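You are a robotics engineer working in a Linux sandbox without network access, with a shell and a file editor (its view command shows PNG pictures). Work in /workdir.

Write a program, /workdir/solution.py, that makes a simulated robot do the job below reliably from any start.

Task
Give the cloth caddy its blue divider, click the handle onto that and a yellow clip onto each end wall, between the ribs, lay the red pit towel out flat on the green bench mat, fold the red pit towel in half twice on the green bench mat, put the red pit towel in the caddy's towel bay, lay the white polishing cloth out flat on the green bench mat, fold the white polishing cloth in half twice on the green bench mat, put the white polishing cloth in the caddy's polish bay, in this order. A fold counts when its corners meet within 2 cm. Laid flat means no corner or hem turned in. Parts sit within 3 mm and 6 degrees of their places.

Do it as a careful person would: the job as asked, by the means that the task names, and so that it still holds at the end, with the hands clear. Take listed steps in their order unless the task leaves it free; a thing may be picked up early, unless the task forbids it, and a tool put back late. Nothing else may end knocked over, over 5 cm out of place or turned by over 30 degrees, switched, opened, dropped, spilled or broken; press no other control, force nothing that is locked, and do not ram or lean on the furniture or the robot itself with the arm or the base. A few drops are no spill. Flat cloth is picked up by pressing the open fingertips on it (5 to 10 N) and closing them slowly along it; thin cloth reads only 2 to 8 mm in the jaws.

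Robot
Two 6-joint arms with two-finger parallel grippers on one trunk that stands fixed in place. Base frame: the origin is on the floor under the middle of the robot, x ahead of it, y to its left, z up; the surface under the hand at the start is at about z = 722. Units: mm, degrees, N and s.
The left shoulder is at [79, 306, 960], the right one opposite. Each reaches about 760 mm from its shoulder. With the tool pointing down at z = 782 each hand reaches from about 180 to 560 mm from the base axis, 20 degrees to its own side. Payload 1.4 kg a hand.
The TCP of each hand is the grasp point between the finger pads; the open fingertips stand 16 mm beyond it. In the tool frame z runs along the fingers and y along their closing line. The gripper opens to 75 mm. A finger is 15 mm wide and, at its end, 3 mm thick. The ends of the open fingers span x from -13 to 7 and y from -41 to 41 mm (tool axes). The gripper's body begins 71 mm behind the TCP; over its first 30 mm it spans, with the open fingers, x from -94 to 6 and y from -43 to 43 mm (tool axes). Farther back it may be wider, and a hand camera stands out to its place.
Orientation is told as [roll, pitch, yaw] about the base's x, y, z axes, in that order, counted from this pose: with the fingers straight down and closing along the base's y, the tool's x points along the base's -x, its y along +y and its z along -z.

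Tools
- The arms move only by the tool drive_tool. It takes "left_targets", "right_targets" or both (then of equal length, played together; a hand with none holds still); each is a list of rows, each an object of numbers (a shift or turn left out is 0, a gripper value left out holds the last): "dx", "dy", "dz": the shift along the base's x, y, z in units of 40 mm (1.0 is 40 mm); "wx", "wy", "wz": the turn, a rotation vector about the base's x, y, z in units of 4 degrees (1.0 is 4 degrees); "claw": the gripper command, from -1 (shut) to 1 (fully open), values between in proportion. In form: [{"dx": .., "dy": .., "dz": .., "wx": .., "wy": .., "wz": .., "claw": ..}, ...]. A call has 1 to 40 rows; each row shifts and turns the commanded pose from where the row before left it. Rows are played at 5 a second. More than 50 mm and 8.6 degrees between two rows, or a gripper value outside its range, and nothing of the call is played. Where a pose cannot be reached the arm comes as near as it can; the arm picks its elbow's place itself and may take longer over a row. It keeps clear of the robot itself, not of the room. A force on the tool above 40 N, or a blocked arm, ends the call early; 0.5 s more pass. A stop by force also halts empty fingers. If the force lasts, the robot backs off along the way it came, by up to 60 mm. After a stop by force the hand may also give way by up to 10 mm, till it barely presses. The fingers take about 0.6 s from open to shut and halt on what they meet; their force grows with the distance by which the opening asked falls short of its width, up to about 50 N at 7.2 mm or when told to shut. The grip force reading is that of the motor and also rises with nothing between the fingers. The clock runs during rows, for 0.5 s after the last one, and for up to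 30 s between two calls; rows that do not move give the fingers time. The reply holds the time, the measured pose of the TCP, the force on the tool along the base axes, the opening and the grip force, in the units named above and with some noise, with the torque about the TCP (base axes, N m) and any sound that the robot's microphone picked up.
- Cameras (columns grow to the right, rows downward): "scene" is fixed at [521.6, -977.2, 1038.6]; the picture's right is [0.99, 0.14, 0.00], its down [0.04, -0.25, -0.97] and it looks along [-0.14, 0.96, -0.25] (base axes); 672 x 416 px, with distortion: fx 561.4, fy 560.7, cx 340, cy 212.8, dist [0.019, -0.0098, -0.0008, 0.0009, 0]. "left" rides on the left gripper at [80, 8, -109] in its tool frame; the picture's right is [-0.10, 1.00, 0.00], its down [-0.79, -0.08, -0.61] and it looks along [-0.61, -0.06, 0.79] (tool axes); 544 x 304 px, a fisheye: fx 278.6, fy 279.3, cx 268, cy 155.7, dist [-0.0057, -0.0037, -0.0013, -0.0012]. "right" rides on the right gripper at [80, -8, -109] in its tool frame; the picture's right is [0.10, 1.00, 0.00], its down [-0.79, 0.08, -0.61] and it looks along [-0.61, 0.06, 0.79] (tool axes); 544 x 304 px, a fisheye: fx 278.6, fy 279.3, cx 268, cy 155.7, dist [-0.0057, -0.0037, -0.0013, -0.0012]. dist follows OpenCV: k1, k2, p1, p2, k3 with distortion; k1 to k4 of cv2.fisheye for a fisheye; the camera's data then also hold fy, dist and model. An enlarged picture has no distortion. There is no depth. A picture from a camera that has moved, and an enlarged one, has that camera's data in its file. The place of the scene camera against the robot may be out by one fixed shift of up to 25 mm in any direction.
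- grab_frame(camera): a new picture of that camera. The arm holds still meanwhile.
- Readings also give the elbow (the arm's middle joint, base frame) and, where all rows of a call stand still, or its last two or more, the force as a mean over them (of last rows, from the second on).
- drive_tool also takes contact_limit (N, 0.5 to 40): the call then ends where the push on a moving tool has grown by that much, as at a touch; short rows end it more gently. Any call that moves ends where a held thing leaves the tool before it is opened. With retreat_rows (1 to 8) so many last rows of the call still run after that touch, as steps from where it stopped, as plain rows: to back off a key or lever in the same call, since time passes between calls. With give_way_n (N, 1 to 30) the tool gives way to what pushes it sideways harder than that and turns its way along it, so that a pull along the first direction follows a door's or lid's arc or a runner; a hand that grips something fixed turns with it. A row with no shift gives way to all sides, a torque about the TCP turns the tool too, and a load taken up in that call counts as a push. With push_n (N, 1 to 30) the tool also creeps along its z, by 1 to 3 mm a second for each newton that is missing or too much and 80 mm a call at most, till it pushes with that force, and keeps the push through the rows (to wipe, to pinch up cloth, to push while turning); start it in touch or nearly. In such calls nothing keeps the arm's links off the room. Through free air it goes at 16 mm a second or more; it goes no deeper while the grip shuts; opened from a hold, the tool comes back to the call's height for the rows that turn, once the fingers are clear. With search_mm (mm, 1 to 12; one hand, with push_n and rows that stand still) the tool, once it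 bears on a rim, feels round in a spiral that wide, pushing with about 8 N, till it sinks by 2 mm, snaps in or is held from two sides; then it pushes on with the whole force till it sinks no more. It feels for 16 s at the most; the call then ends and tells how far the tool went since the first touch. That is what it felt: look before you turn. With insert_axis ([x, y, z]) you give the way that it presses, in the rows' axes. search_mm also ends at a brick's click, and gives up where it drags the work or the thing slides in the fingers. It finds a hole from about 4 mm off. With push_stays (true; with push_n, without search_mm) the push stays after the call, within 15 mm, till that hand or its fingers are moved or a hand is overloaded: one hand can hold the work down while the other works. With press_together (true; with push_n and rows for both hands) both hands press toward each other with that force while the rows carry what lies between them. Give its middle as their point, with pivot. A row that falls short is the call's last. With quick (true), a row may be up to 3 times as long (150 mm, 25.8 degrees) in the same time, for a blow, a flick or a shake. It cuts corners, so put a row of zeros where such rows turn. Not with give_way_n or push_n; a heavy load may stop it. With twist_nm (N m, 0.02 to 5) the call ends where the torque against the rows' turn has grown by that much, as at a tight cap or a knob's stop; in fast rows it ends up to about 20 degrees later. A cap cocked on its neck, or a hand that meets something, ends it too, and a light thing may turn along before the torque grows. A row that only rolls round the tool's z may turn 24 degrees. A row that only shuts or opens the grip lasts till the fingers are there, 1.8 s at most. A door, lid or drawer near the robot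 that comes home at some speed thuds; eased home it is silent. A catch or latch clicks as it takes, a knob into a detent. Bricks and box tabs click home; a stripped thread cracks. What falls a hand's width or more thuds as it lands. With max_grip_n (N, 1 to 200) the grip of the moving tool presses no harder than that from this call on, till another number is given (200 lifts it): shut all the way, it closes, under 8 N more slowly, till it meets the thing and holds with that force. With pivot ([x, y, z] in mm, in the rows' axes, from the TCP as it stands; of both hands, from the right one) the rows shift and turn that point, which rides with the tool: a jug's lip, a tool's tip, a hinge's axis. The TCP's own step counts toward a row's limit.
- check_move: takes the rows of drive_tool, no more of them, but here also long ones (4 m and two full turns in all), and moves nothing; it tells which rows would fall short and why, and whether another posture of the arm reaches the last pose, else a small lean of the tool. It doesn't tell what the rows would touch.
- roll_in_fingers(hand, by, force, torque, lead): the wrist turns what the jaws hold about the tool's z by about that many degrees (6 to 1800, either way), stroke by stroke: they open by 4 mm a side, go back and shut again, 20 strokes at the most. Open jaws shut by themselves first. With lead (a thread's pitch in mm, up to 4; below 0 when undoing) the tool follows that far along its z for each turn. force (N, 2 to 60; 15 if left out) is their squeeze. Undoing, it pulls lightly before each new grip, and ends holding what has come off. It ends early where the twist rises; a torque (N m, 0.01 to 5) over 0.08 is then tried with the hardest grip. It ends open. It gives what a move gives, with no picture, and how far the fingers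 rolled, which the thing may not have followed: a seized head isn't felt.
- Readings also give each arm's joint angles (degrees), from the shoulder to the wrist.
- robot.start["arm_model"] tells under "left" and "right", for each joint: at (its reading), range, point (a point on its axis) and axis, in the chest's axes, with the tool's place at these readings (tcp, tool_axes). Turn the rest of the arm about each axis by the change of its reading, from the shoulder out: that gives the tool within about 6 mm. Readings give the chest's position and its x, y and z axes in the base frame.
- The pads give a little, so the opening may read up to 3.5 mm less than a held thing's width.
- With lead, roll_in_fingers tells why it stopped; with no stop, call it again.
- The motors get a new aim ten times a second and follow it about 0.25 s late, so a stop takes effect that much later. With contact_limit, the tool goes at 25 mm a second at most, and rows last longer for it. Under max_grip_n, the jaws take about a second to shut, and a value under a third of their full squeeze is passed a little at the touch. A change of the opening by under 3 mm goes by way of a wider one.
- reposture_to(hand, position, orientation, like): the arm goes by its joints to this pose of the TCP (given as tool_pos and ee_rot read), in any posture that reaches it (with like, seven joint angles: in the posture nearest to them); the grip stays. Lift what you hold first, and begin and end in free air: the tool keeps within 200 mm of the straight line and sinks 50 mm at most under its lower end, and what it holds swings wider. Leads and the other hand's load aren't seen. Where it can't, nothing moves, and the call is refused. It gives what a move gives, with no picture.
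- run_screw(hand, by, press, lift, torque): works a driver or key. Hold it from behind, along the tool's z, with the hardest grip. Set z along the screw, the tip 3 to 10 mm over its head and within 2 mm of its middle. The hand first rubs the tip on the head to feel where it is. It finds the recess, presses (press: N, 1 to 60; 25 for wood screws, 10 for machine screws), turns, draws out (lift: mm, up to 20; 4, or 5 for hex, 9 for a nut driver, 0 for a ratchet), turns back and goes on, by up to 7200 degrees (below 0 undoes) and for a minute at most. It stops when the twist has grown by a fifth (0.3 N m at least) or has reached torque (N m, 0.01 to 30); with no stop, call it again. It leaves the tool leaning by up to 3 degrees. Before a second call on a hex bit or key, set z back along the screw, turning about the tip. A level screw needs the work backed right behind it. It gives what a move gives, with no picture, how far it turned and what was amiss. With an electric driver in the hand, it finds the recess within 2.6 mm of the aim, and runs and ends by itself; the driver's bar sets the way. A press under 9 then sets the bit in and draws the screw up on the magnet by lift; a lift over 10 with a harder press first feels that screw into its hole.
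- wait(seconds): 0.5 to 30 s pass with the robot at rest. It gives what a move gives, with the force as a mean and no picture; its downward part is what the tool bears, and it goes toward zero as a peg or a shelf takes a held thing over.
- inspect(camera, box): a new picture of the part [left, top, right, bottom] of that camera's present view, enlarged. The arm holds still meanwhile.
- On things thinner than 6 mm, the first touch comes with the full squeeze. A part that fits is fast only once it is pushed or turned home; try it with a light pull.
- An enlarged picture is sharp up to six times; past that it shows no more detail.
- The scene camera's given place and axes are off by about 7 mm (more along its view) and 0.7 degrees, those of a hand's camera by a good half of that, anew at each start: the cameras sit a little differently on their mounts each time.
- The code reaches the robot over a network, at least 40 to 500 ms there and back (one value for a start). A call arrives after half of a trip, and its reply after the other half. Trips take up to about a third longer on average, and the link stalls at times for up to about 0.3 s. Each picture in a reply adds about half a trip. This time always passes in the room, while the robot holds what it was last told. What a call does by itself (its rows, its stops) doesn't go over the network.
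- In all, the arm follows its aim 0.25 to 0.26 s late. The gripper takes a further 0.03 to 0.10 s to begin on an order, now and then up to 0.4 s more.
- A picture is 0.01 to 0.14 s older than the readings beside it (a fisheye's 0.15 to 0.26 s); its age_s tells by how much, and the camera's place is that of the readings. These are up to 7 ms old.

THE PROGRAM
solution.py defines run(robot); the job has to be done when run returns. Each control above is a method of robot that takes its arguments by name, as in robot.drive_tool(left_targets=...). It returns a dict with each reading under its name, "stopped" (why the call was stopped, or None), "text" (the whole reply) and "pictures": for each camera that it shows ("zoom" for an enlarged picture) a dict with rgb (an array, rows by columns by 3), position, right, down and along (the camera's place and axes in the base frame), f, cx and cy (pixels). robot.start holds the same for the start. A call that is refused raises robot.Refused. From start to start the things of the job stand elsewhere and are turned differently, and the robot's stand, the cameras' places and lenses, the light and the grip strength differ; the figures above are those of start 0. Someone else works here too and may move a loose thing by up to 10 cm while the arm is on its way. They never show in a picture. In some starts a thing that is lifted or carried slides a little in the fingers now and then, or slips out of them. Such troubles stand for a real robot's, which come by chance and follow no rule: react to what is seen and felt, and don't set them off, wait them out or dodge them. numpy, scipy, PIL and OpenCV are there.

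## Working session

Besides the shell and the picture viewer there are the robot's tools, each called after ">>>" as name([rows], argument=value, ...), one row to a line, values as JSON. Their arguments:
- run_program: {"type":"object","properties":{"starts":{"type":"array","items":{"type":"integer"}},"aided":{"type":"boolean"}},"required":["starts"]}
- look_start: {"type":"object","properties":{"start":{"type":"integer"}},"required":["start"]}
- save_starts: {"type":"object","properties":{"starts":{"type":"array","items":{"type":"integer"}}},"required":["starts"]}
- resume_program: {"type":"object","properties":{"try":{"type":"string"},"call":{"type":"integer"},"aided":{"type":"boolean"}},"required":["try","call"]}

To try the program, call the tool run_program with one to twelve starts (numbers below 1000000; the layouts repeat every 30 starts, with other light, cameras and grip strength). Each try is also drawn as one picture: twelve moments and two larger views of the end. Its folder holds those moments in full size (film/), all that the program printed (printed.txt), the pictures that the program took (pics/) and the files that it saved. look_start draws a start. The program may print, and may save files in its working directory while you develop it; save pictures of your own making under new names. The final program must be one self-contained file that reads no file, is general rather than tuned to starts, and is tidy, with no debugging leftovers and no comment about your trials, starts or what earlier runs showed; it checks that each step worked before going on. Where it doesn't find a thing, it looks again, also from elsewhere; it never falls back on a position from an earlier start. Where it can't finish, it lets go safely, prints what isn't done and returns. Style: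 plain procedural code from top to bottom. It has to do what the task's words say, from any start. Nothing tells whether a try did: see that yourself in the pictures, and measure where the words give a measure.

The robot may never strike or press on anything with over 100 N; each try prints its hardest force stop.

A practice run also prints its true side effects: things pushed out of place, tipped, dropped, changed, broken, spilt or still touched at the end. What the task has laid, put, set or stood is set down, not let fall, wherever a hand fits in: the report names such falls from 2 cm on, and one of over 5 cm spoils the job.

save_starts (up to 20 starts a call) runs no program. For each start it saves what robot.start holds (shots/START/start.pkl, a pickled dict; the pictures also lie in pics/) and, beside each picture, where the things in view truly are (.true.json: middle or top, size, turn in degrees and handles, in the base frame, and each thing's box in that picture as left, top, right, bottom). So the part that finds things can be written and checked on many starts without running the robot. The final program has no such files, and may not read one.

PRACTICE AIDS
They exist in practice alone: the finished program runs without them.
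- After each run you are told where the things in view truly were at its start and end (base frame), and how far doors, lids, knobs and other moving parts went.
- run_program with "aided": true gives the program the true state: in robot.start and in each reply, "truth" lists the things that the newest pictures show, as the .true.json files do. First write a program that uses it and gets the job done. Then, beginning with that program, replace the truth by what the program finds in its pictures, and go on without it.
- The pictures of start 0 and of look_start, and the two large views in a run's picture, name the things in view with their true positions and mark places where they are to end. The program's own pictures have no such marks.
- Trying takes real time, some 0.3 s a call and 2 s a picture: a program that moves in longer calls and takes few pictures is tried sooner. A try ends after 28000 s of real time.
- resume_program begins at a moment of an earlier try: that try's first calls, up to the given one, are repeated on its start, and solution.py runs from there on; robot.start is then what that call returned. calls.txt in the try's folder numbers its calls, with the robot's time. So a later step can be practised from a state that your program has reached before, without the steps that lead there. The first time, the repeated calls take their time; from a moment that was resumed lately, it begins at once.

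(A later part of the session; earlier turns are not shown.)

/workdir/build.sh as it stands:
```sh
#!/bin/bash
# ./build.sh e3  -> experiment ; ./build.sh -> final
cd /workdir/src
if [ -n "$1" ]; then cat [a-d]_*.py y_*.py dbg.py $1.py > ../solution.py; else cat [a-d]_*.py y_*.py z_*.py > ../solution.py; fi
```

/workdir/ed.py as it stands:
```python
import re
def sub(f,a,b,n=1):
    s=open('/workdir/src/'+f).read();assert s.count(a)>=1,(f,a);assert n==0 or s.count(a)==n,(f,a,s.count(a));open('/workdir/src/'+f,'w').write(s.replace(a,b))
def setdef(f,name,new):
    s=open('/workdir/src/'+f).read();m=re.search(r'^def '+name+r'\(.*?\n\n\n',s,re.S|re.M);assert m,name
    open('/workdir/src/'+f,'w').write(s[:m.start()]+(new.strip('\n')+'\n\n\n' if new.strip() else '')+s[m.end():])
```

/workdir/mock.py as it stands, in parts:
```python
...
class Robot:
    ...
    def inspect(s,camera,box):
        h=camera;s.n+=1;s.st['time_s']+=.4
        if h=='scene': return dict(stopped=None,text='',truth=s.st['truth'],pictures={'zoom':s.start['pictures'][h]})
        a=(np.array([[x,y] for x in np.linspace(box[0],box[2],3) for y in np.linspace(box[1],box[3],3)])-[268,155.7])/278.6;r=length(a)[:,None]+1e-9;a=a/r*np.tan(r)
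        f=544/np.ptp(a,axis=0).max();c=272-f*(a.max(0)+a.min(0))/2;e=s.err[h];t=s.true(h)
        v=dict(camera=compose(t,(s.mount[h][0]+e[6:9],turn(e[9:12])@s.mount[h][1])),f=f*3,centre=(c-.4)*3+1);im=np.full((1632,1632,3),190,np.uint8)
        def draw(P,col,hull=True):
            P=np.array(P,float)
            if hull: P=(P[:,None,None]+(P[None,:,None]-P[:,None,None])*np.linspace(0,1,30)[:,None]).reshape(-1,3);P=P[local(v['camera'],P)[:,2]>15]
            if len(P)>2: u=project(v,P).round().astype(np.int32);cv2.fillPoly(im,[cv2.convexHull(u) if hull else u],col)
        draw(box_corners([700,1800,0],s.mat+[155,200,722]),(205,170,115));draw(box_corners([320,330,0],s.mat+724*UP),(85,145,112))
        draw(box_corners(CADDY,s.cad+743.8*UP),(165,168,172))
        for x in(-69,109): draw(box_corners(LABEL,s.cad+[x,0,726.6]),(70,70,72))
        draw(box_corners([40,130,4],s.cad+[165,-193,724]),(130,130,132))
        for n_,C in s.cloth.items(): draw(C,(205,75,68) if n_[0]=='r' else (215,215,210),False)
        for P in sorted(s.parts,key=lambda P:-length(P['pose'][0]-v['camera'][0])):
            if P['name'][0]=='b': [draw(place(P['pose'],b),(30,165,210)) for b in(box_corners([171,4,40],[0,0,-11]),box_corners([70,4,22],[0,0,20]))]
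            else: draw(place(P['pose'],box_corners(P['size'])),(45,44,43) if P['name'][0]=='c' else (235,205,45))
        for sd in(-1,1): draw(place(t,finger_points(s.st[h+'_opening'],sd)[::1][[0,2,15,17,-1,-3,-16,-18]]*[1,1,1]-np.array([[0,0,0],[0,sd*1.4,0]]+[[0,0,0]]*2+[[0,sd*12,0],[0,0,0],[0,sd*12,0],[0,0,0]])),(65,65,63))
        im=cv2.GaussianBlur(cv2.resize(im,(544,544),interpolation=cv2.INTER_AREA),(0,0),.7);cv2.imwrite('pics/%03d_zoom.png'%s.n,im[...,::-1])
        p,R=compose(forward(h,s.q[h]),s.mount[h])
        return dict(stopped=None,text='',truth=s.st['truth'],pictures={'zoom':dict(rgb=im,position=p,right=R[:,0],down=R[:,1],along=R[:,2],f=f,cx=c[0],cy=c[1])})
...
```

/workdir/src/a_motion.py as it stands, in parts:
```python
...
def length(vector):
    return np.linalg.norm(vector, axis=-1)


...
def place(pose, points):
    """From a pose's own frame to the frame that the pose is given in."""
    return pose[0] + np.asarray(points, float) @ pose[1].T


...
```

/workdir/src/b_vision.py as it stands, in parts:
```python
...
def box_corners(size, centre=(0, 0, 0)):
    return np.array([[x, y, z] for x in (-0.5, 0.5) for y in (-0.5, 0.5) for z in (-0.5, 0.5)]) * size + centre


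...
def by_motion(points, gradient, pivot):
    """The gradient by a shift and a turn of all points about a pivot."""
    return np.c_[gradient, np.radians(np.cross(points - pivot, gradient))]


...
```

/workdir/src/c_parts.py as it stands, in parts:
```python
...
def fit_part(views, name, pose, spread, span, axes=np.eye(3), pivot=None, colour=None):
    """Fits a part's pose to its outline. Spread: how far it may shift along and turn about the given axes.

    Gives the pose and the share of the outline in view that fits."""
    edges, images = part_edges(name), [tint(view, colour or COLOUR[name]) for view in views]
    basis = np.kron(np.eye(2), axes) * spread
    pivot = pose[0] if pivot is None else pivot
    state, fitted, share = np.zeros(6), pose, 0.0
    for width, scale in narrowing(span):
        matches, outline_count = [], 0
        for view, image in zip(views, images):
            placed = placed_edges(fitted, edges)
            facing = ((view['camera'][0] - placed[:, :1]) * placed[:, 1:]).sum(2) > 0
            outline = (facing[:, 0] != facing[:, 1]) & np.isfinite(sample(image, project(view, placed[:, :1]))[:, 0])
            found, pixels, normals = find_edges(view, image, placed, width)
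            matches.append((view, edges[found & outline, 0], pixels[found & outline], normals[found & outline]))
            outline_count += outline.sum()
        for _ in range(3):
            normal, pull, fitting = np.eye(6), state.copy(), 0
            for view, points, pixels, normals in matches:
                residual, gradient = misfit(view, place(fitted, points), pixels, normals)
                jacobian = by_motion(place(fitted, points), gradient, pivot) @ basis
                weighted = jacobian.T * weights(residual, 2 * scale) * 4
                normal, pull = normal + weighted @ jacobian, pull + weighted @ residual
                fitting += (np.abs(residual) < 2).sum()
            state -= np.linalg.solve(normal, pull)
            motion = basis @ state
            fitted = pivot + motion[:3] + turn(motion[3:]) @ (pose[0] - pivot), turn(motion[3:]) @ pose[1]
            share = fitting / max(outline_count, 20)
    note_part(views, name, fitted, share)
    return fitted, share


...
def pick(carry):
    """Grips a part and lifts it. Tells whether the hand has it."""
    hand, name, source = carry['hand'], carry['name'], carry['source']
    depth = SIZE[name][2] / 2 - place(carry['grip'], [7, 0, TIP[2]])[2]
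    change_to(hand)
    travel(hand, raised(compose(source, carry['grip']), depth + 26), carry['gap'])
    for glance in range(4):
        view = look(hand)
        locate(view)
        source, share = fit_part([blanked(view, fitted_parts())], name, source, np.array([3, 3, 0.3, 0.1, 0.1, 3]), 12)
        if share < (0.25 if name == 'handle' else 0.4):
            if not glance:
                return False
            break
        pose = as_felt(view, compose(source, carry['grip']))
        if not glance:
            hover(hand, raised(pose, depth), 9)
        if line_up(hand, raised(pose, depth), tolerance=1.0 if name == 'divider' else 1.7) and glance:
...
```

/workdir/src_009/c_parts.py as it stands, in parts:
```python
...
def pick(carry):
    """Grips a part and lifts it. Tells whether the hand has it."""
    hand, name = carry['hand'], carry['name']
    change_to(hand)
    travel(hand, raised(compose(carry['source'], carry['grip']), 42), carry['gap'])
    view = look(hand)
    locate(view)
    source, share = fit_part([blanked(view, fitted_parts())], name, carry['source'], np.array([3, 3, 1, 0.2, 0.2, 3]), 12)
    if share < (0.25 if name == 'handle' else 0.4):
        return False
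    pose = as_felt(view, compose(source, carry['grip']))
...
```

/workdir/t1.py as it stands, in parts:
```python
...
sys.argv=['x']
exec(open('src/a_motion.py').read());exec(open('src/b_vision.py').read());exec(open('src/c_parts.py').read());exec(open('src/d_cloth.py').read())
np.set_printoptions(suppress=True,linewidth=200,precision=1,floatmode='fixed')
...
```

```bash
cd /workdir && grep -v "locate\|fingertips\| line \|spot" /tmp/mock_start10/log.txt | sed -n '/===== clip 1/,$p' | cut -c1-150 | sed -n 21,36p; python3 - <<'E'
from ed import *
sub('c_parts.py',"state, fitted, share = np.zeros(6), pose, 0.0","state, fitted, share = np.zeros(7), pose, 0.0  # the seventh: by how much the whole outline looks wider")
sub('c_parts.py',"normal, pull, fitting = np.eye(6), state.copy(), 0","normal, pull, fitting = np.eye(7), state.copy(), 0")
sub('c_parts.py',"""                jacobian = by_motion(place(fitted, points), gradient, pivot) @ basis
""","""                jacobian = np.c_[by_motion(place(fitted, points), gradient, pivot) @ basis, 0.15 * length(gradient)]
                residual += jacobian[:, 6] * state[6]
""")
sub('c_parts.py',"motion = basis @ state\n","motion = basis @ state[:6]\n")
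sub('c_parts.py',"np.array([3, 3, 0.3, 0.1, 0.1, 3])","np.array([1.5, 1.5, 0.3, 0.1, 0.1, 3])")
sub('c_parts.py',"name, source, np.array([1.5","name, carry['source'], np.array([1.5")
sub('c_parts.py',"hand, name, source = carry['hand'], carry['name'], carry['source']","hand, name = carry['hand'], carry['name']")
s=open('mock.py').read().replace("box_corners(P['size'])","box_corners(P['size']-.6)");open('mock.py','w').write(s)
E
./build.sh e7 && (timeout 560 python3 mock.py 10 17 3 18 6 29 2>&1 | cut -c1-600 & timeout 560 python3 mock.py 4 5 7 2 25 24 2>&1 | cut -c1-600; wait)
```

```text
139 lower 7 [ 2.4 -0.5  0.9] [-0.6, -0.2, -0.4]
139 pushed clip felt [ 2.5 -0.6  1.0] true [ 5.8 -0.8  0.6] -1.06 0
140 lower 13 [ 2.4 -0.5  0.9] [-0.6, -0.2, -0.4]
140 pushed clip felt [ 2.5 -0.5  1.0] true [ 5.8 -0.8  0.6] -1.07 0
141 released clip felt 0 true [ 5.8  1.6 -0.9] -1.13 0
146 fit clip 1.0 err [-2.1  0.9  2.6] 0.86 tilt 0 2.27
146 fit clip 1.0 err [-2.3  1.0  2.9] 0.9 tilt 0 1.8
148 press [-28.3  12.1 -47.4] [-0.6, -0.2, -0.4]
149 pressed clip felt 0 true [ 6.0  1.8 -0.9] -1.13 0
154 fit clip 1.0 err [-2.2  0.9  2.7] 0.81 tilt 0 2.13
154 fit clip 1.0 err [-2.3  1.0  2.9] 0.87 tilt 0 1.67
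156 press [-29.3  12.8 -47.8] [-0.6, -0.2, -0.4]
157 pressed clip felt 0 true [ 6.0  1.8 -0.9] -1.13 0
162 fit clip 1.0 err [-2.3  1.0  2.7] 0.84 tilt 0 2.27
162 fit clip 1.0 err [-2.5  1.1  3.0] 0.94 tilt 0 1.73
164 press [-28.2  11.7 -46.6] [-0.6, -0.2, -0.4]
10 calls 38 sim s 66 lowest 831 cpu 2.0 [] {}
    log('=====',n,e,S['reply']['time_s']);mount(h,n,e)
  File "/workdir/solution.py", line 1287, in mount
    if pick(carries[-1]) and insert(carries[-1]) and made_fast(name, end, snaps):
  File "/workdir/solution.py", line 1078, in pick
    travel(hand, raised(compose(source, carry['grip']), depth + 26), carry['gap'])
UnboundLocalError: cannot access local variable 'source' where it is not associated with a value

38 END sim 66.0 real 1.99 cpu 2.46
17 calls 38 sim s 66 lowest 834 cpu 2.5 [] {}
    log('=====',n,e,S['reply']['time_s']);mount(h,n,e)
  File "/workdir/solution.py", line 1287, in mount
    if pick(carries[-1]) and insert(carries[-1]) and made_fast(name, end, snaps):
  File "/workdir/solution.py", line 1078, in pick
    travel(hand, raised(compose(source, carry['grip']), depth + 26), carry['gap'])
UnboundLocalError: cannot access local variable 'source' where it is not associated with a value

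38 END sim 65.8 real 2.44 cpu 4.86
3 calls 102 sim s 229 lowest 724 cpu 11.1 [] {}
18 calls 80 sim s 180 lowest 724 cpu 9.8 [] {}
    if not pinch_up(pinches):
  File "/workdir/solution.py", line 1536, in pinch_up
    todo = pinches if approach(pinches) else []
  File "/workdir/solution.py", line 1521, in approach
    poses = {pinch['hand']: pinch['pose'] for pinch in pinches}
TypeError: 'NoneType' object is not iterable

80 END sim 179.4 real 9.71 cpu 25.09
6 calls 104 sim s 244 lowest 724 cpu 13.0 [] {('beam', 'second_fold>fold_by_hem>pinch_up>approach'): (5, 84, 27), ('arms', 'look>look'): (-8, 102, 3)}
29 calls 38 sim s 66 lowest 820 cpu 2.3 [] {}
    log('=====',n,e,S['reply']['time_s']);mount(h,n,e)
  File "/workdir/solution.py", line 1287, in mount
    if pick(carries[-1]) and insert(carries[-1]) and made_fast(name, end, snaps):
  File "/workdir/solution.py", line 1078, in pick
    travel(hand, raised(compose(source, carry['grip']), depth + 26), carry['gap'])
UnboundLocalError: cannot access local variable 'source' where it is not associated with a value

38 END sim 66.4 real 2.23 cpu 39.91
4 calls 102 sim s 233 lowest 724 cpu 11.9 [] {('arms', 'lay_flat>spread>pinch_up>approach'): (11, 51, 21), ('arms', 'lay_flat>spread>pinch_up'): (-8, 52, 6)}
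5 calls 103 sim s 247 lowest 724 cpu 13.8 [] {('arms', 'stow'): (10, 99, 15), ('arms', 'stow>drop_cloth'): (10, 100, 0), ('arms', 'look>look'): (-5, 101, 2)}
7 calls 108 sim s 247 lowest 724 cpu 13.3 [] {('beam', 'second_fold>fold_by_hem>pinch_up>approach'): (-5, 88, 35), ('beam', 'second_fold>fold_by_hem>pinch_up'): (-14, 90, 2), ('beam', 'second_fold>fold_by_hem>carried'): (-5, 91, 0), ('arms', 'second_fold>fold_by_hem>carried'): (10, 91, 20), ('arms', 'second_fold>fold_by_hem>smooth_out>drop_cloth'): (12, 93, 0), ('arms', 'see_cloth>look>look'): (13, 94, 3)}
2 calls 103 sim s 249 lowest 724 cpu 12.9 [('survey>calibrate_on>look>look', (22, 'left', [-29.0, 47.0, 46.0, 87.0, 90.0, 23.0]))] {('arms', 'second_fold>fold_by_hem>pinch_up>approach'): (-20, 83, 23), ('arms', 'stow>carried'): (4, 97, 28), ('arms', 'stow'): (-10, 99, 16), ('arms', 'stow>drop_cloth'): (7, 100, 2), ('arms', 'look>look'): (-4, 101, 5)}
25 calls 98 sim s 229 lowest 723 cpu 10.1 [] {('arms', 'second_fold>fold_by_hem>pinch_up>approach'): (5, 78, 18), ('arms', 'second_fold>fold_by_hem>pinch_up'): (9, 79, 13)}
24 calls 100 sim s 232 lowest 723 cpu 12.3 [] {}
```

```bash
cd /workdir; ls; wc -l src/*; cat build.sh
```

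```text
E.pkl
build.sh
cal0.py
cl.sh
coll.pkl
ed.py
lib.py
mock.py
mont.py
obs.pkl
obs2.pkl
obs3.pkl
p1.py
p2.py
p3.py
pics
runs
sc.py
shots
show.py
solution.py
src
src_008
src_009
start0
sysid.pkl
t1.py
t10.py
t11.py
t12.py
t13.py
t14.py
t15.py
t16.py
t17.py
t18.py
t19.py
t2.py
t20.py
t21.py
t22.py
t23.py
t24.py
t25.py
t26.py
t27.py
t28.py
t29.py
t3.py
t30.py
t31.py
t32.py
t4.py
t5.py
t6.py
t7.py
t8.py
t9.py
v
   435 src/a_motion.py
   405 src/b_vision.py
   453 src/c_parts.py
   589 src/d_cloth.py
    88 src/dbg.py
    92 src/e2.py
    30 src/e3.py
     6 src/e4.py
    27 src/e5.py
    25 src/e6.py
    55 src/e7.py
    98 src/p0_base.py
    11 src/y_begin.py
  2314 total
#!/bin/bash
# ./build.sh e3  -> experiment ; ./build.sh -> final
cd /workdir/src
if [ -n "$1" ]; then cat [a-d]_*.py y_*.py dbg.py $1.py > ../solution.py; else cat [a-d]_*.py y_*.py z_*.py > ../solution.py; fi
```

```bash
cd /workdir; cat src/a_motion.py
```

```text
"""Assembles the cloth caddy, then lays out, folds and stows the towel and the polishing cloth.

Lengths are in mm, angles in degrees. A pose is a pair (position, rotation matrix) in the base frame.
"""
import cv2
import numpy as np
from scipy.linalg import block_diag
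from scipy.spatial.transform import Rotation

# ---------------------------------------------------------------- geometry

UP = np.array([0.0, 0.0, 1.0])
FLAT = np.array([1.0, 1.0, 0.0])
S = {}  # what the program knows at present; filled by begin()


def turn(vector):
    return cv2.Rodrigues(np.radians(np.array(vector, float)))[0]


def yaw(angle):
    return turn([0, 0, angle])


def turn_vector(rotation):
    return Rotation.from_matrix(rotation).as_rotvec(degrees=True)


def length(vector):
    return np.linalg.norm(vector, axis=-1)


def unit(vector):
    vector = np.asarray(vector, float)
    return vector / (length(vector)[..., None] + 1e-12)


def bearing(vector):
    return np.degrees(np.arctan2(vector[1], vector[0]))


def wrap(angle, period=360):
    return (angle + period / 2) % period - period / 2


def place(pose, points):
    """From a pose's own frame to the frame that the pose is given in."""
    return pose[0] + np.asarray(points, float) @ pose[1].T


def local(pose, points):
    return (np.asarray(points, float) - pose[0]) @ pose[1]


def compose(a, b):
    return place(a, b[0]), a[1] @ b[1]


def invert(pose):
    return -pose[0] @ pose[1], pose[1].T


def raised(pose, height):
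    return pose[0] + height * UP, pose[1]


def shifted(pose, shift):
    return pose[0] + shift, pose[1]


def pivoted(pose, point, vector):
    """A pose turned about a point."""
    return point + turn(vector) @ (pose[0] - point), turn(vector) @ pose[1]


def at_height(point, z):
    return np.array([point[0], point[1], z], float)


# ---------------------------------------------------------------- the arms

SIDE = {'left': 1, 'right': -1}
DOWN = np.diag([-1.0, 1.0, -1.0])
TIP = np.array([4.0, 0.0, 16.0])  # the fingertips, in the tool frame
UPPER_ARM, FOREARM, WRIST, ELBOW_BEND = 264.0, 252.2, 74.0, np.radians(13.77)
FLANGE = np.array([44.06, 0.0, 166.3])
JOINT_LOW = np.array([-143, -83, 42, -83, 7, -113])
JOINT_HIGH = np.array([143, 113, 170, 83, 173, 113])
DEAD_BAND = np.array([0.5, 1.1, 0.95, 0.83, 0.84, 0.85])  # how far friction and play keep a joint behind its command
PLAY = np.array([0.2, 0.06, 0.05, 0.08, 0.12, 0.2])
RATTLE = np.array([0.2, 0.1, 0.1, 0.25, 0.3, 0.3])
STIFFNESS = np.array([80.0, 80.0, 80.0, 10.0, 10.0, 10.0])  # N m per radian
# The room that the robot keeps round an arm, as balls: link (upper arm, forearm, wrist, tool), place on it and radius.
BALLS = np.array([[0, 0, 0, 10, 70], [0, 0, 0, -100, 52], [1, -35, 0, -200, 58], [1, -35, 0, -140, 42], [1, -35, 0, -80, 40],
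                  [1, 0, 0, 0, 54], [1, 29, 0, 28, 43], [2, -67, 0, -4, 38], [2, -25, 0, 0, 38], [2, 20, 0, -10, 40],
                  [3, -44, 0, -110, 36], [3, -90, 50, -68, 15], [3, -90, -50, -68, 15], [3, -80, 0, -76, 22], [3, -12, 63, -66, 11],
                  [3, -12, -63, -66, 11], [3, 84, 0, -124, 17], [3, 40, 0, -112, 12], [3, -35, 45, -22, 14], [3, -35, -45, -22, 14],
                  [3, -4, 0, -4, 36]], float)
TABLE = 722.0
CLEAR = TABLE + 128  # a TCP this high passes over everything on the bench

# Calibration, estimated from the pictures. For each arm: joint offsets (6), the camera's shift and turn on its
# mount (6), the arm base's shift and turn (6) and sag (3). For the mat and the caddy: x, y and yaw.
SLOT = {'left': slice(0, 21), 'right': slice(21, 42), 'mat': slice(42, 45), 'caddy': slice(45, 48)}
ARM_GUESS = np.r_[0, -0.5, 0.2, np.zeros(13), -0.55, 0, 0.04, 0.07, 0.42]
ARM_SPREAD = np.r_[0.6, 0.8, 1, 2.4, 1.4, 2.7, 3, 3, 3.7, [0.35] * 3, 5, 3, 3, 0.3, 0.5, 0.4, 0.03, 0.1, 0.3]


def arm_base(hand):
    return np.array([60.0, 300.0 * SIDE[hand], 960.0])


def forward(hand, joints):
    swing, shoulder, elbow, wrist, roll, spin = np.radians(joints)
    out = np.array([np.cos(swing), np.sin(swing), 0])
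    side = np.array([-out[1], out[0], 0])
    pitch = shoulder + elbow + wrist
    links = np.array([UPPER_ARM, FOREARM, WRIST])
    slopes = np.array([shoulder, shoulder + elbow - ELBOW_BEND, pitch])
    centre = arm_base(hand) + out * (20 + links @ np.sin(slopes)) + UP * (links @ np.cos(slopes))
    ahead = out * np.sin(pitch) + UP * np.cos(pitch)
    x = out * np.cos(pitch) - UP * np.sin(pitch)
    y = side * np.sin(roll) - ahead * np.cos(roll)
    rotation = np.column_stack([x * np.cos(spin) + y * np.sin(spin), y * np.cos(spin) - x * np.sin(spin),
                                ahead * np.sin(roll) + side * np.cos(roll)])
    return centre + rotation @ FLANGE, rotation


def inverse(hand, pose):
    """Joint angles for a pose; the elbow comes out straight if the pose is too far away."""
    centre = pose[0] - pose[1] @ FLANGE - arm_base(hand)
    swing = np.arctan2(centre[1], centre[0])
    out = np.array([np.cos(swing), np.sin(swing), 0])
    side = np.array([-out[1], out[0], 0])
    z = pose[1][:, 2]
    pitch = np.arctan2(z @ out, z[2]) % (2 * np.pi)
    radius, height = centre @ out - 20 - WRIST * np.sin(pitch), centre[2] - WRIST * np.cos(pitch)
    bend = np.arccos(max(-1, min(1, (radius ** 2 + height ** 2 - UPPER_ARM ** 2 - FOREARM ** 2) / (2 * UPPER_ARM * FOREARM))))
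    shoulder = np.arctan2(radius, height) - np.arctan2(FOREARM * np.sin(bend), UPPER_ARM + FOREARM * np.cos(bend))
    roll = np.arccos(max(-1, min(1, z @ side)))
    x = out * np.cos(pitch) - UP * np.sin(pitch)
    y = side * np.sin(roll) - (out * np.sin(pitch) + UP * np.cos(pitch)) * np.cos(roll)
    spin = np.arctan2(y @ pose[1][:, 0], x @ pose[1][:, 0])
    return np.degrees([swing, shoulder, bend + ELBOW_BEND, pitch - shoulder - bend - ELBOW_BEND, roll, spin])


def joint_error(errors, joints):
    """By how much the true joint angles exceed the motors' readings."""
    _, shoulder, elbow, wrist, roll, _ = np.radians(joints)
    on_wrist = (0.74 + 0.6 * np.sin(roll)) * np.sin(shoulder + elbow + wrist)
    on_elbow = on_wrist + 4.5 * np.sin(shoulder + elbow - ELBOW_BEND)
    error = errors[:6].copy()
    error[1:4] += errors[18:21] * [on_elbow + 7.9 * np.sin(shoulder), on_elbow, on_wrist]
    return error


def base_error(hand, errors):
    rotation = turn(errors[15:18])
    shift = errors[12:15] + [4.4 * errors[3], 2.2 * errors[4], 0]  # wrist offsets turn the hand more than they move its tips
    return arm_base(hand) + shift - rotation @ arm_base(hand), rotation


def errors_of(hand):
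    return S['calibration'][SLOT[hand]]


def reading(hand):
    rotation = Rotation.from_euler('xyz', S['reply'][hand + '_ee_rot'], degrees=True).as_matrix()
    return np.array(S['reply'][hand + '_tool_pos'], float), rotation @ DOWN


def opening(hand):
    return S['reply'][hand + '_opening']


def true_joints(hand, read, errors):
    joints = inverse(hand, read)
    return joints + joint_error(errors, joints) - PLAY * np.tanh((inverse(hand, S['command'][hand]) - joints) / 0.3)


def true_pose(hand, read, errors):
    return compose(base_error(hand, errors), forward(hand, true_joints(hand, read, errors)))


def tool(hand):
    """Where the TCP truly is."""
    return true_pose(hand, reading(hand), errors_of(hand))


def joints_for(hand, pose):
    return inverse(hand, compose(invert(base_error(hand, errors_of(hand))), pose))


def pose_at(hand, joints):
    return compose(base_error(hand, errors_of(hand)), forward(hand, joints))


def goal(hand):
    """Where the TCP will be after the moves planned so far."""
    return pose_at(hand, S['goal'][hand])


def reserve(hand, pose):
    """The least distance of a joint from the end of its useful range; below zero the pose is out of reach."""
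    joints = joints_for(hand, pose)
    return min((joints - JOINT_LOW).min(), (JOINT_HIGH - joints).min())


def arm_balls(hand, joints):
    """The centres of the balls that fill an arm."""
    swing, shoulder, elbow, wrist = joints[:4]
    point, links = arm_base(hand) + 20 * yaw(swing)[:, 0], []
    for span, slope in ((UPPER_ARM, shoulder), (FOREARM, shoulder + elbow - np.degrees(ELBOW_BEND)), (WRIST, shoulder + elbow + wrist)):
        rotation = yaw(swing) @ turn([0, slope, 0])
        point = point + span * rotation[:, 2]
        links.append((point, rotation))
    links.append(forward(hand, joints))
    return np.vstack([place(link, BALLS[BALLS[:, 0] == index, 1:4]) for index, link in enumerate(links)])


def balls_at(hand, pose):
    joints = joints_for(hand, pose)
    return arm_balls(hand, joints - joint_error(errors_of(hand), joints))


def arms_apart(left, right):
    """The gaps between all balls of the left arm and all of the right."""
    return length(left[..., :, None, :] - right[..., None, :, :]) - BALLS[:, 4:] - BALLS[:, 4]


def trunk_room(balls):
    """How far an arm stays from the beam that crosses the robot's trunk."""
    return (length(np.maximum(np.abs(balls - [0, 0, 831.5]) - [162, 420, 29.5], 0)) - BALLS[:, 4])[2:].min()


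def aim(point, heading, tilt):
    """The pose with the fingertips at a point, leaning so that they point along a heading, with the jaws level."""
    rotation = yaw(heading) @ turn([0, -tilt, 0]) @ DOWN
    return point - rotation @ TIP, rotation


def outward(hand, point):
    return bearing(point - arm_base(hand))


def leaning(hand, point, rotation):
    """The pose with the fingertips at a point that the arm reaches with the least lean and spin away from a rotation."""
    across, poses = yaw(outward(hand, point))[:, 1], []
    for lean in sorted(range(-60, 90, 3), key=abs):
        turned = turn(-lean * across) @ rotation
        spin = S['goal'][hand][5] + wrap(joints_for(hand, (point - turned @ TIP, turned))[5] - S['goal'][hand][5])
        turned = turned @ yaw(np.clip(spin, -104, 104) - spin)
        poses.append((point - turned @ TIP, turned))
        if reserve(hand, poses[-1]) > 4:
            return poses[-1]
    return max(poses, key=lambda pose: reserve(hand, pose))


def reach(hand, point, tilt=0):
    return leaning(hand, point, aim(point, outward(hand, point), tilt)[1])


# ---------------------------------------------------------------- moving

def forget_command(hand):
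    """After a stop the robot takes the place where the hand stands as its new command."""
    S['command'][hand] = reading(hand)
    S['goal'][hand] = true_joints(hand, reading(hand), errors_of(hand))
    S['lead'][hand], S['trim'][hand] = np.zeros(6), np.zeros(6)
    S['push'][hand] = np.zeros(3)


def levers(hand, joints, point=TIP):
    """How a point of the tool moves with each joint, in mm a degree."""
    at = place(forward(hand, joints), point)
    return np.array([place(forward(hand, joints + step), point) - at for step in np.eye(6) * 0.01]) / 0.01


def queue_row(hand):
    """Queues the command that takes the joints to their goal against friction and makes them give the push."""
    joints = S['goal'][hand]
    command = joints - joint_error(errors_of(hand), joints) + S['lead'][hand] + S['trim'][hand]
    if S['push'][hand].any():
        torques = np.degrees(levers(hand, joints)) @ S['push'][hand] / 1000
        command += np.degrees(torques / STIFFNESS)
    S['queue'][hand].append((forward(hand, np.clip(command, JOINT_LOW - [4, 4, 20, 4, 4, 4], JOINT_HIGH + 4)), S['claw'][hand]))


def route(hand, pose, count):
    """Joint angles along the straight line to a pose, or straight through joint space if that line can't be held."""
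    start, first, last = goal(hand), S['goal'][hand], joints_for(hand, pose)
    swing = turn_vector(pose[1] @ start[1].T)
    shares = np.arange(count + 1) / count
    path = np.array([joints_for(hand, (start[0] + share * (pose[0] - start[0]), turn(share * swing) @ start[1])) for share in shares])
    low, high = np.min([JOINT_LOW, first, last], 0) - 2, np.max([JOINT_HIGH, first, last], 0) + 2
    if (path < low).any() or (path > high).any() or np.abs(np.diff(path, axis=0)).max() > 30:
        path = first + shares[:, None] * (last - first)
    return path[1:]


def rows_needed(hand, pose, step):
    swing = max(length(turn_vector(pose[1] @ goal(hand)[1].T)), abs(joints_for(hand, pose)[5] - S['goal'][hand][5]) * 0.8)
    return int(max(length(pose[0] - goal(hand)[0]) / step, swing / 7)) + 1


def plan(hand, pose=None, claw=None, step=35, rows=None, push=None):
    """Queues a move (step: mm a row). The opening and the force on what the tips touch change evenly along it."""
    pose = pose or goal(hand)
    count = rows or rows_needed(hand, pose, step)
    for index, joints in enumerate(route(hand, pose, count)):
        S['lead'][hand] = np.clip(S['lead'][hand] + (joints - S['goal'][hand]) * DEAD_BAND / 0.2, -DEAD_BAND, DEAD_BAND)
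        S['goal'][hand] = joints
        if claw is not None:
            S['claw'][hand] += (claw - S['claw'][hand]) / (count - index)
        if push is not None:
            S['push'][hand] = S['push'][hand] + (push - S['push'][hand]) / (count - index)
        queue_row(hand)


def pause(hand, rows):
    for _ in range(rows):
        queue_row(hand)


def plan_together(poses, step=35, **options):
    """Queues moves of one or both hands that begin and end at the same time."""
    longest = max(len(queue) for queue in S['queue'].values())
    count = max(rows_needed(hand, pose, step) for hand, pose in poses.items())
    for hand, pose in poses.items():
        pause(hand, longest - len(S['queue'][hand]))
        plan(hand, pose, rows=count, **options)


def stagger():
    """Delays one hand's queued moves by as few rows as keep the arms apart."""
    rows = {hand: [(S['command'][hand], S['queue'][hand][0][1])] + S['queue'][hand] for hand in SIDE}
    left, right = (np.array([arm_balls(hand, inverse(hand, pose)) for pose, _ in rows[hand]]) for hand in SIDE)
    room, ticks, best = arms_apart(left[:, None], right).min(axis=(2, 3)), np.arange(len(left) + len(right)), (-np.inf, 0)
    for delay in range(-len(left), len(right) + 1):
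        gaps = room[np.clip(ticks - max(delay, 0), 0, len(left) - 1), np.clip(ticks + min(delay, 0), 0, len(right) - 1)]
        best = max(best, (min(gaps.min(), 35) - 0.3 * abs(delay), delay))
    for hand in SIDE:
        S['queue'][hand][:0] = rows[hand][:1] * max(0, best[1] * SIDE[hand])


def play():
    """Runs the queued moves. Tells whether they ran to their end."""
    hands = [hand for hand in SIDE if S['queue'][hand]]
    rows = {hand: [] for hand in hands}
    for index in range(max(len(queue) for queue in S['queue'].values())):
        steps = {}
        for hand in hands:
            pose, claw = S['queue'][hand][min(index, len(S['queue'][hand]) - 1)]
            steps[hand] = pose[0] - S['command'][hand][0], turn_vector(pose[1] @ S['command'][hand][1].T), claw
            S['command'][hand] = pose
        parts = 1 + int(max(max(length(shift) / 49.5, length(swing) / 8.5) for shift, swing, _ in steps.values()))
        for hand, (shift, swing, claw) in steps.items():
            values = np.r_[shift / 40 / parts, swing / 4 / parts, np.clip(claw / 37.5 - 1, -1, 1)]
            rows[hand] += [dict(zip(('dx', 'dy', 'dz', 'wx', 'wy', 'wz', 'claw'), values.tolist()))] * parts
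    S['queue'] = {hand: [] for hand in SIDE}
    for first in range(0, len(rows[hands[0]]) if hands else 0, 40):
        S['reply'] = S['robot'].drive_tool(**{hand + '_targets': rows[hand][first:first + 40] for hand in hands})
        S['snaps'] += 'snap' in S['reply']['text'] or 'click' in S['reply']['text']
        if S['reply']['stopped'] or 'out of reach' in S['reply']['text']:
            for hand in hands:
                forget_command(hand)
            return False
    return True


def travel(hand, pose, claw=None, height=CLEAR):
    """Queues a move that rises clear, crosses over and comes down to a pose."""
    start = goal(hand)
    if length((pose[0] - start[0]) * FLAT) > 12 or length(turn_vector(pose[1] @ start[1].T)) > 10:
        if start[0][2] < height - 5:
            plan(hand, raised(start, height - start[0][2]))
            pause(hand, 1)
        S['trim'][hand] = np.zeros(6)
        plan(hand, raised(pose, max(0, height - pose[0][2])), claw, step=42)
    plan(hand, pose, claw, step=25)


def tips(hand):
    return place(tool(hand), TIP)


def relax(hand):
    """Queues a row that takes all force off the hand where it stands."""
    S['goal'][hand] = joints_for(hand, tool(hand))
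    S['lead'][hand], S['trim'][hand], S['push'][hand] = np.zeros(6), np.zeros(6), np.zeros(3)
    queue_row(hand)


def dip(hand, depth, rows):
    """Queues a move down by the shoulder alone, which leaves the other joints as they stand."""
    change = -depth / levers(hand, S['goal'][hand])[1, 2]
    S['lead'][hand][1] = np.sign(change) * DEAD_BAND[1]
    for _ in range(rows):
        S['goal'][hand] = S['goal'][hand] + [0, change / rows, 0, 0, 0, 0]
        queue_row(hand)


def hover(hand, pose, height):
    """Queues a move to where a dip by a height ends in a pose."""
    target = joints_for(hand, pose)
    target[1] += height / levers(hand, target)[1, 2]
    plan(hand, pose_at(hand, target), step=7)
    pause(hand, 1)


def line_up(hand, pose, point=TIP, tolerance=0.9):
    """Lets the wrist make up for the other joints' friction, until a dip would take a point of the tool to its place in a pose.

    Tells whether it stood nearly right from the first."""
    target = joints_for(hand, pose)
    lever = levers(hand, target, point)
    sway = length(lever - lever[1] * lever[:, 2:] / lever[1, 2])
    urge, misses = np.zeros(6), []
    while play() and len(misses) < 7:
        joints = joints_for(hand, tool(hand))
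        steps = np.linalg.solve(lever[[1, 3, 4]].T, (target - joints) @ lever)[1:]
        misses.append((np.abs(steps) * sway[3:5]).max())
        note('line', steps * sway[3:5])
        if misses[-1] <= tolerance + 0.3 * (len(misses) == 1):
            return len(misses) == 1
        for joint, step in zip((3, 4), steps):
            if abs(step) * sway[joint] > tolerance:
                way = np.sign(step)
                urge[joint] = urge[joint] * 1.3 + 0.14 * way if urge[joint] * way > 0 else 0.01 * way
                S['lead'][hand][joint] = way * DEAD_BAND[joint]
                S['trim'][hand][joint] = np.clip(joints[joint] + step + urge[joint] - S['goal'][hand][joint], -3.5, 3.5)
        pause(hand, 1)
    return False
```

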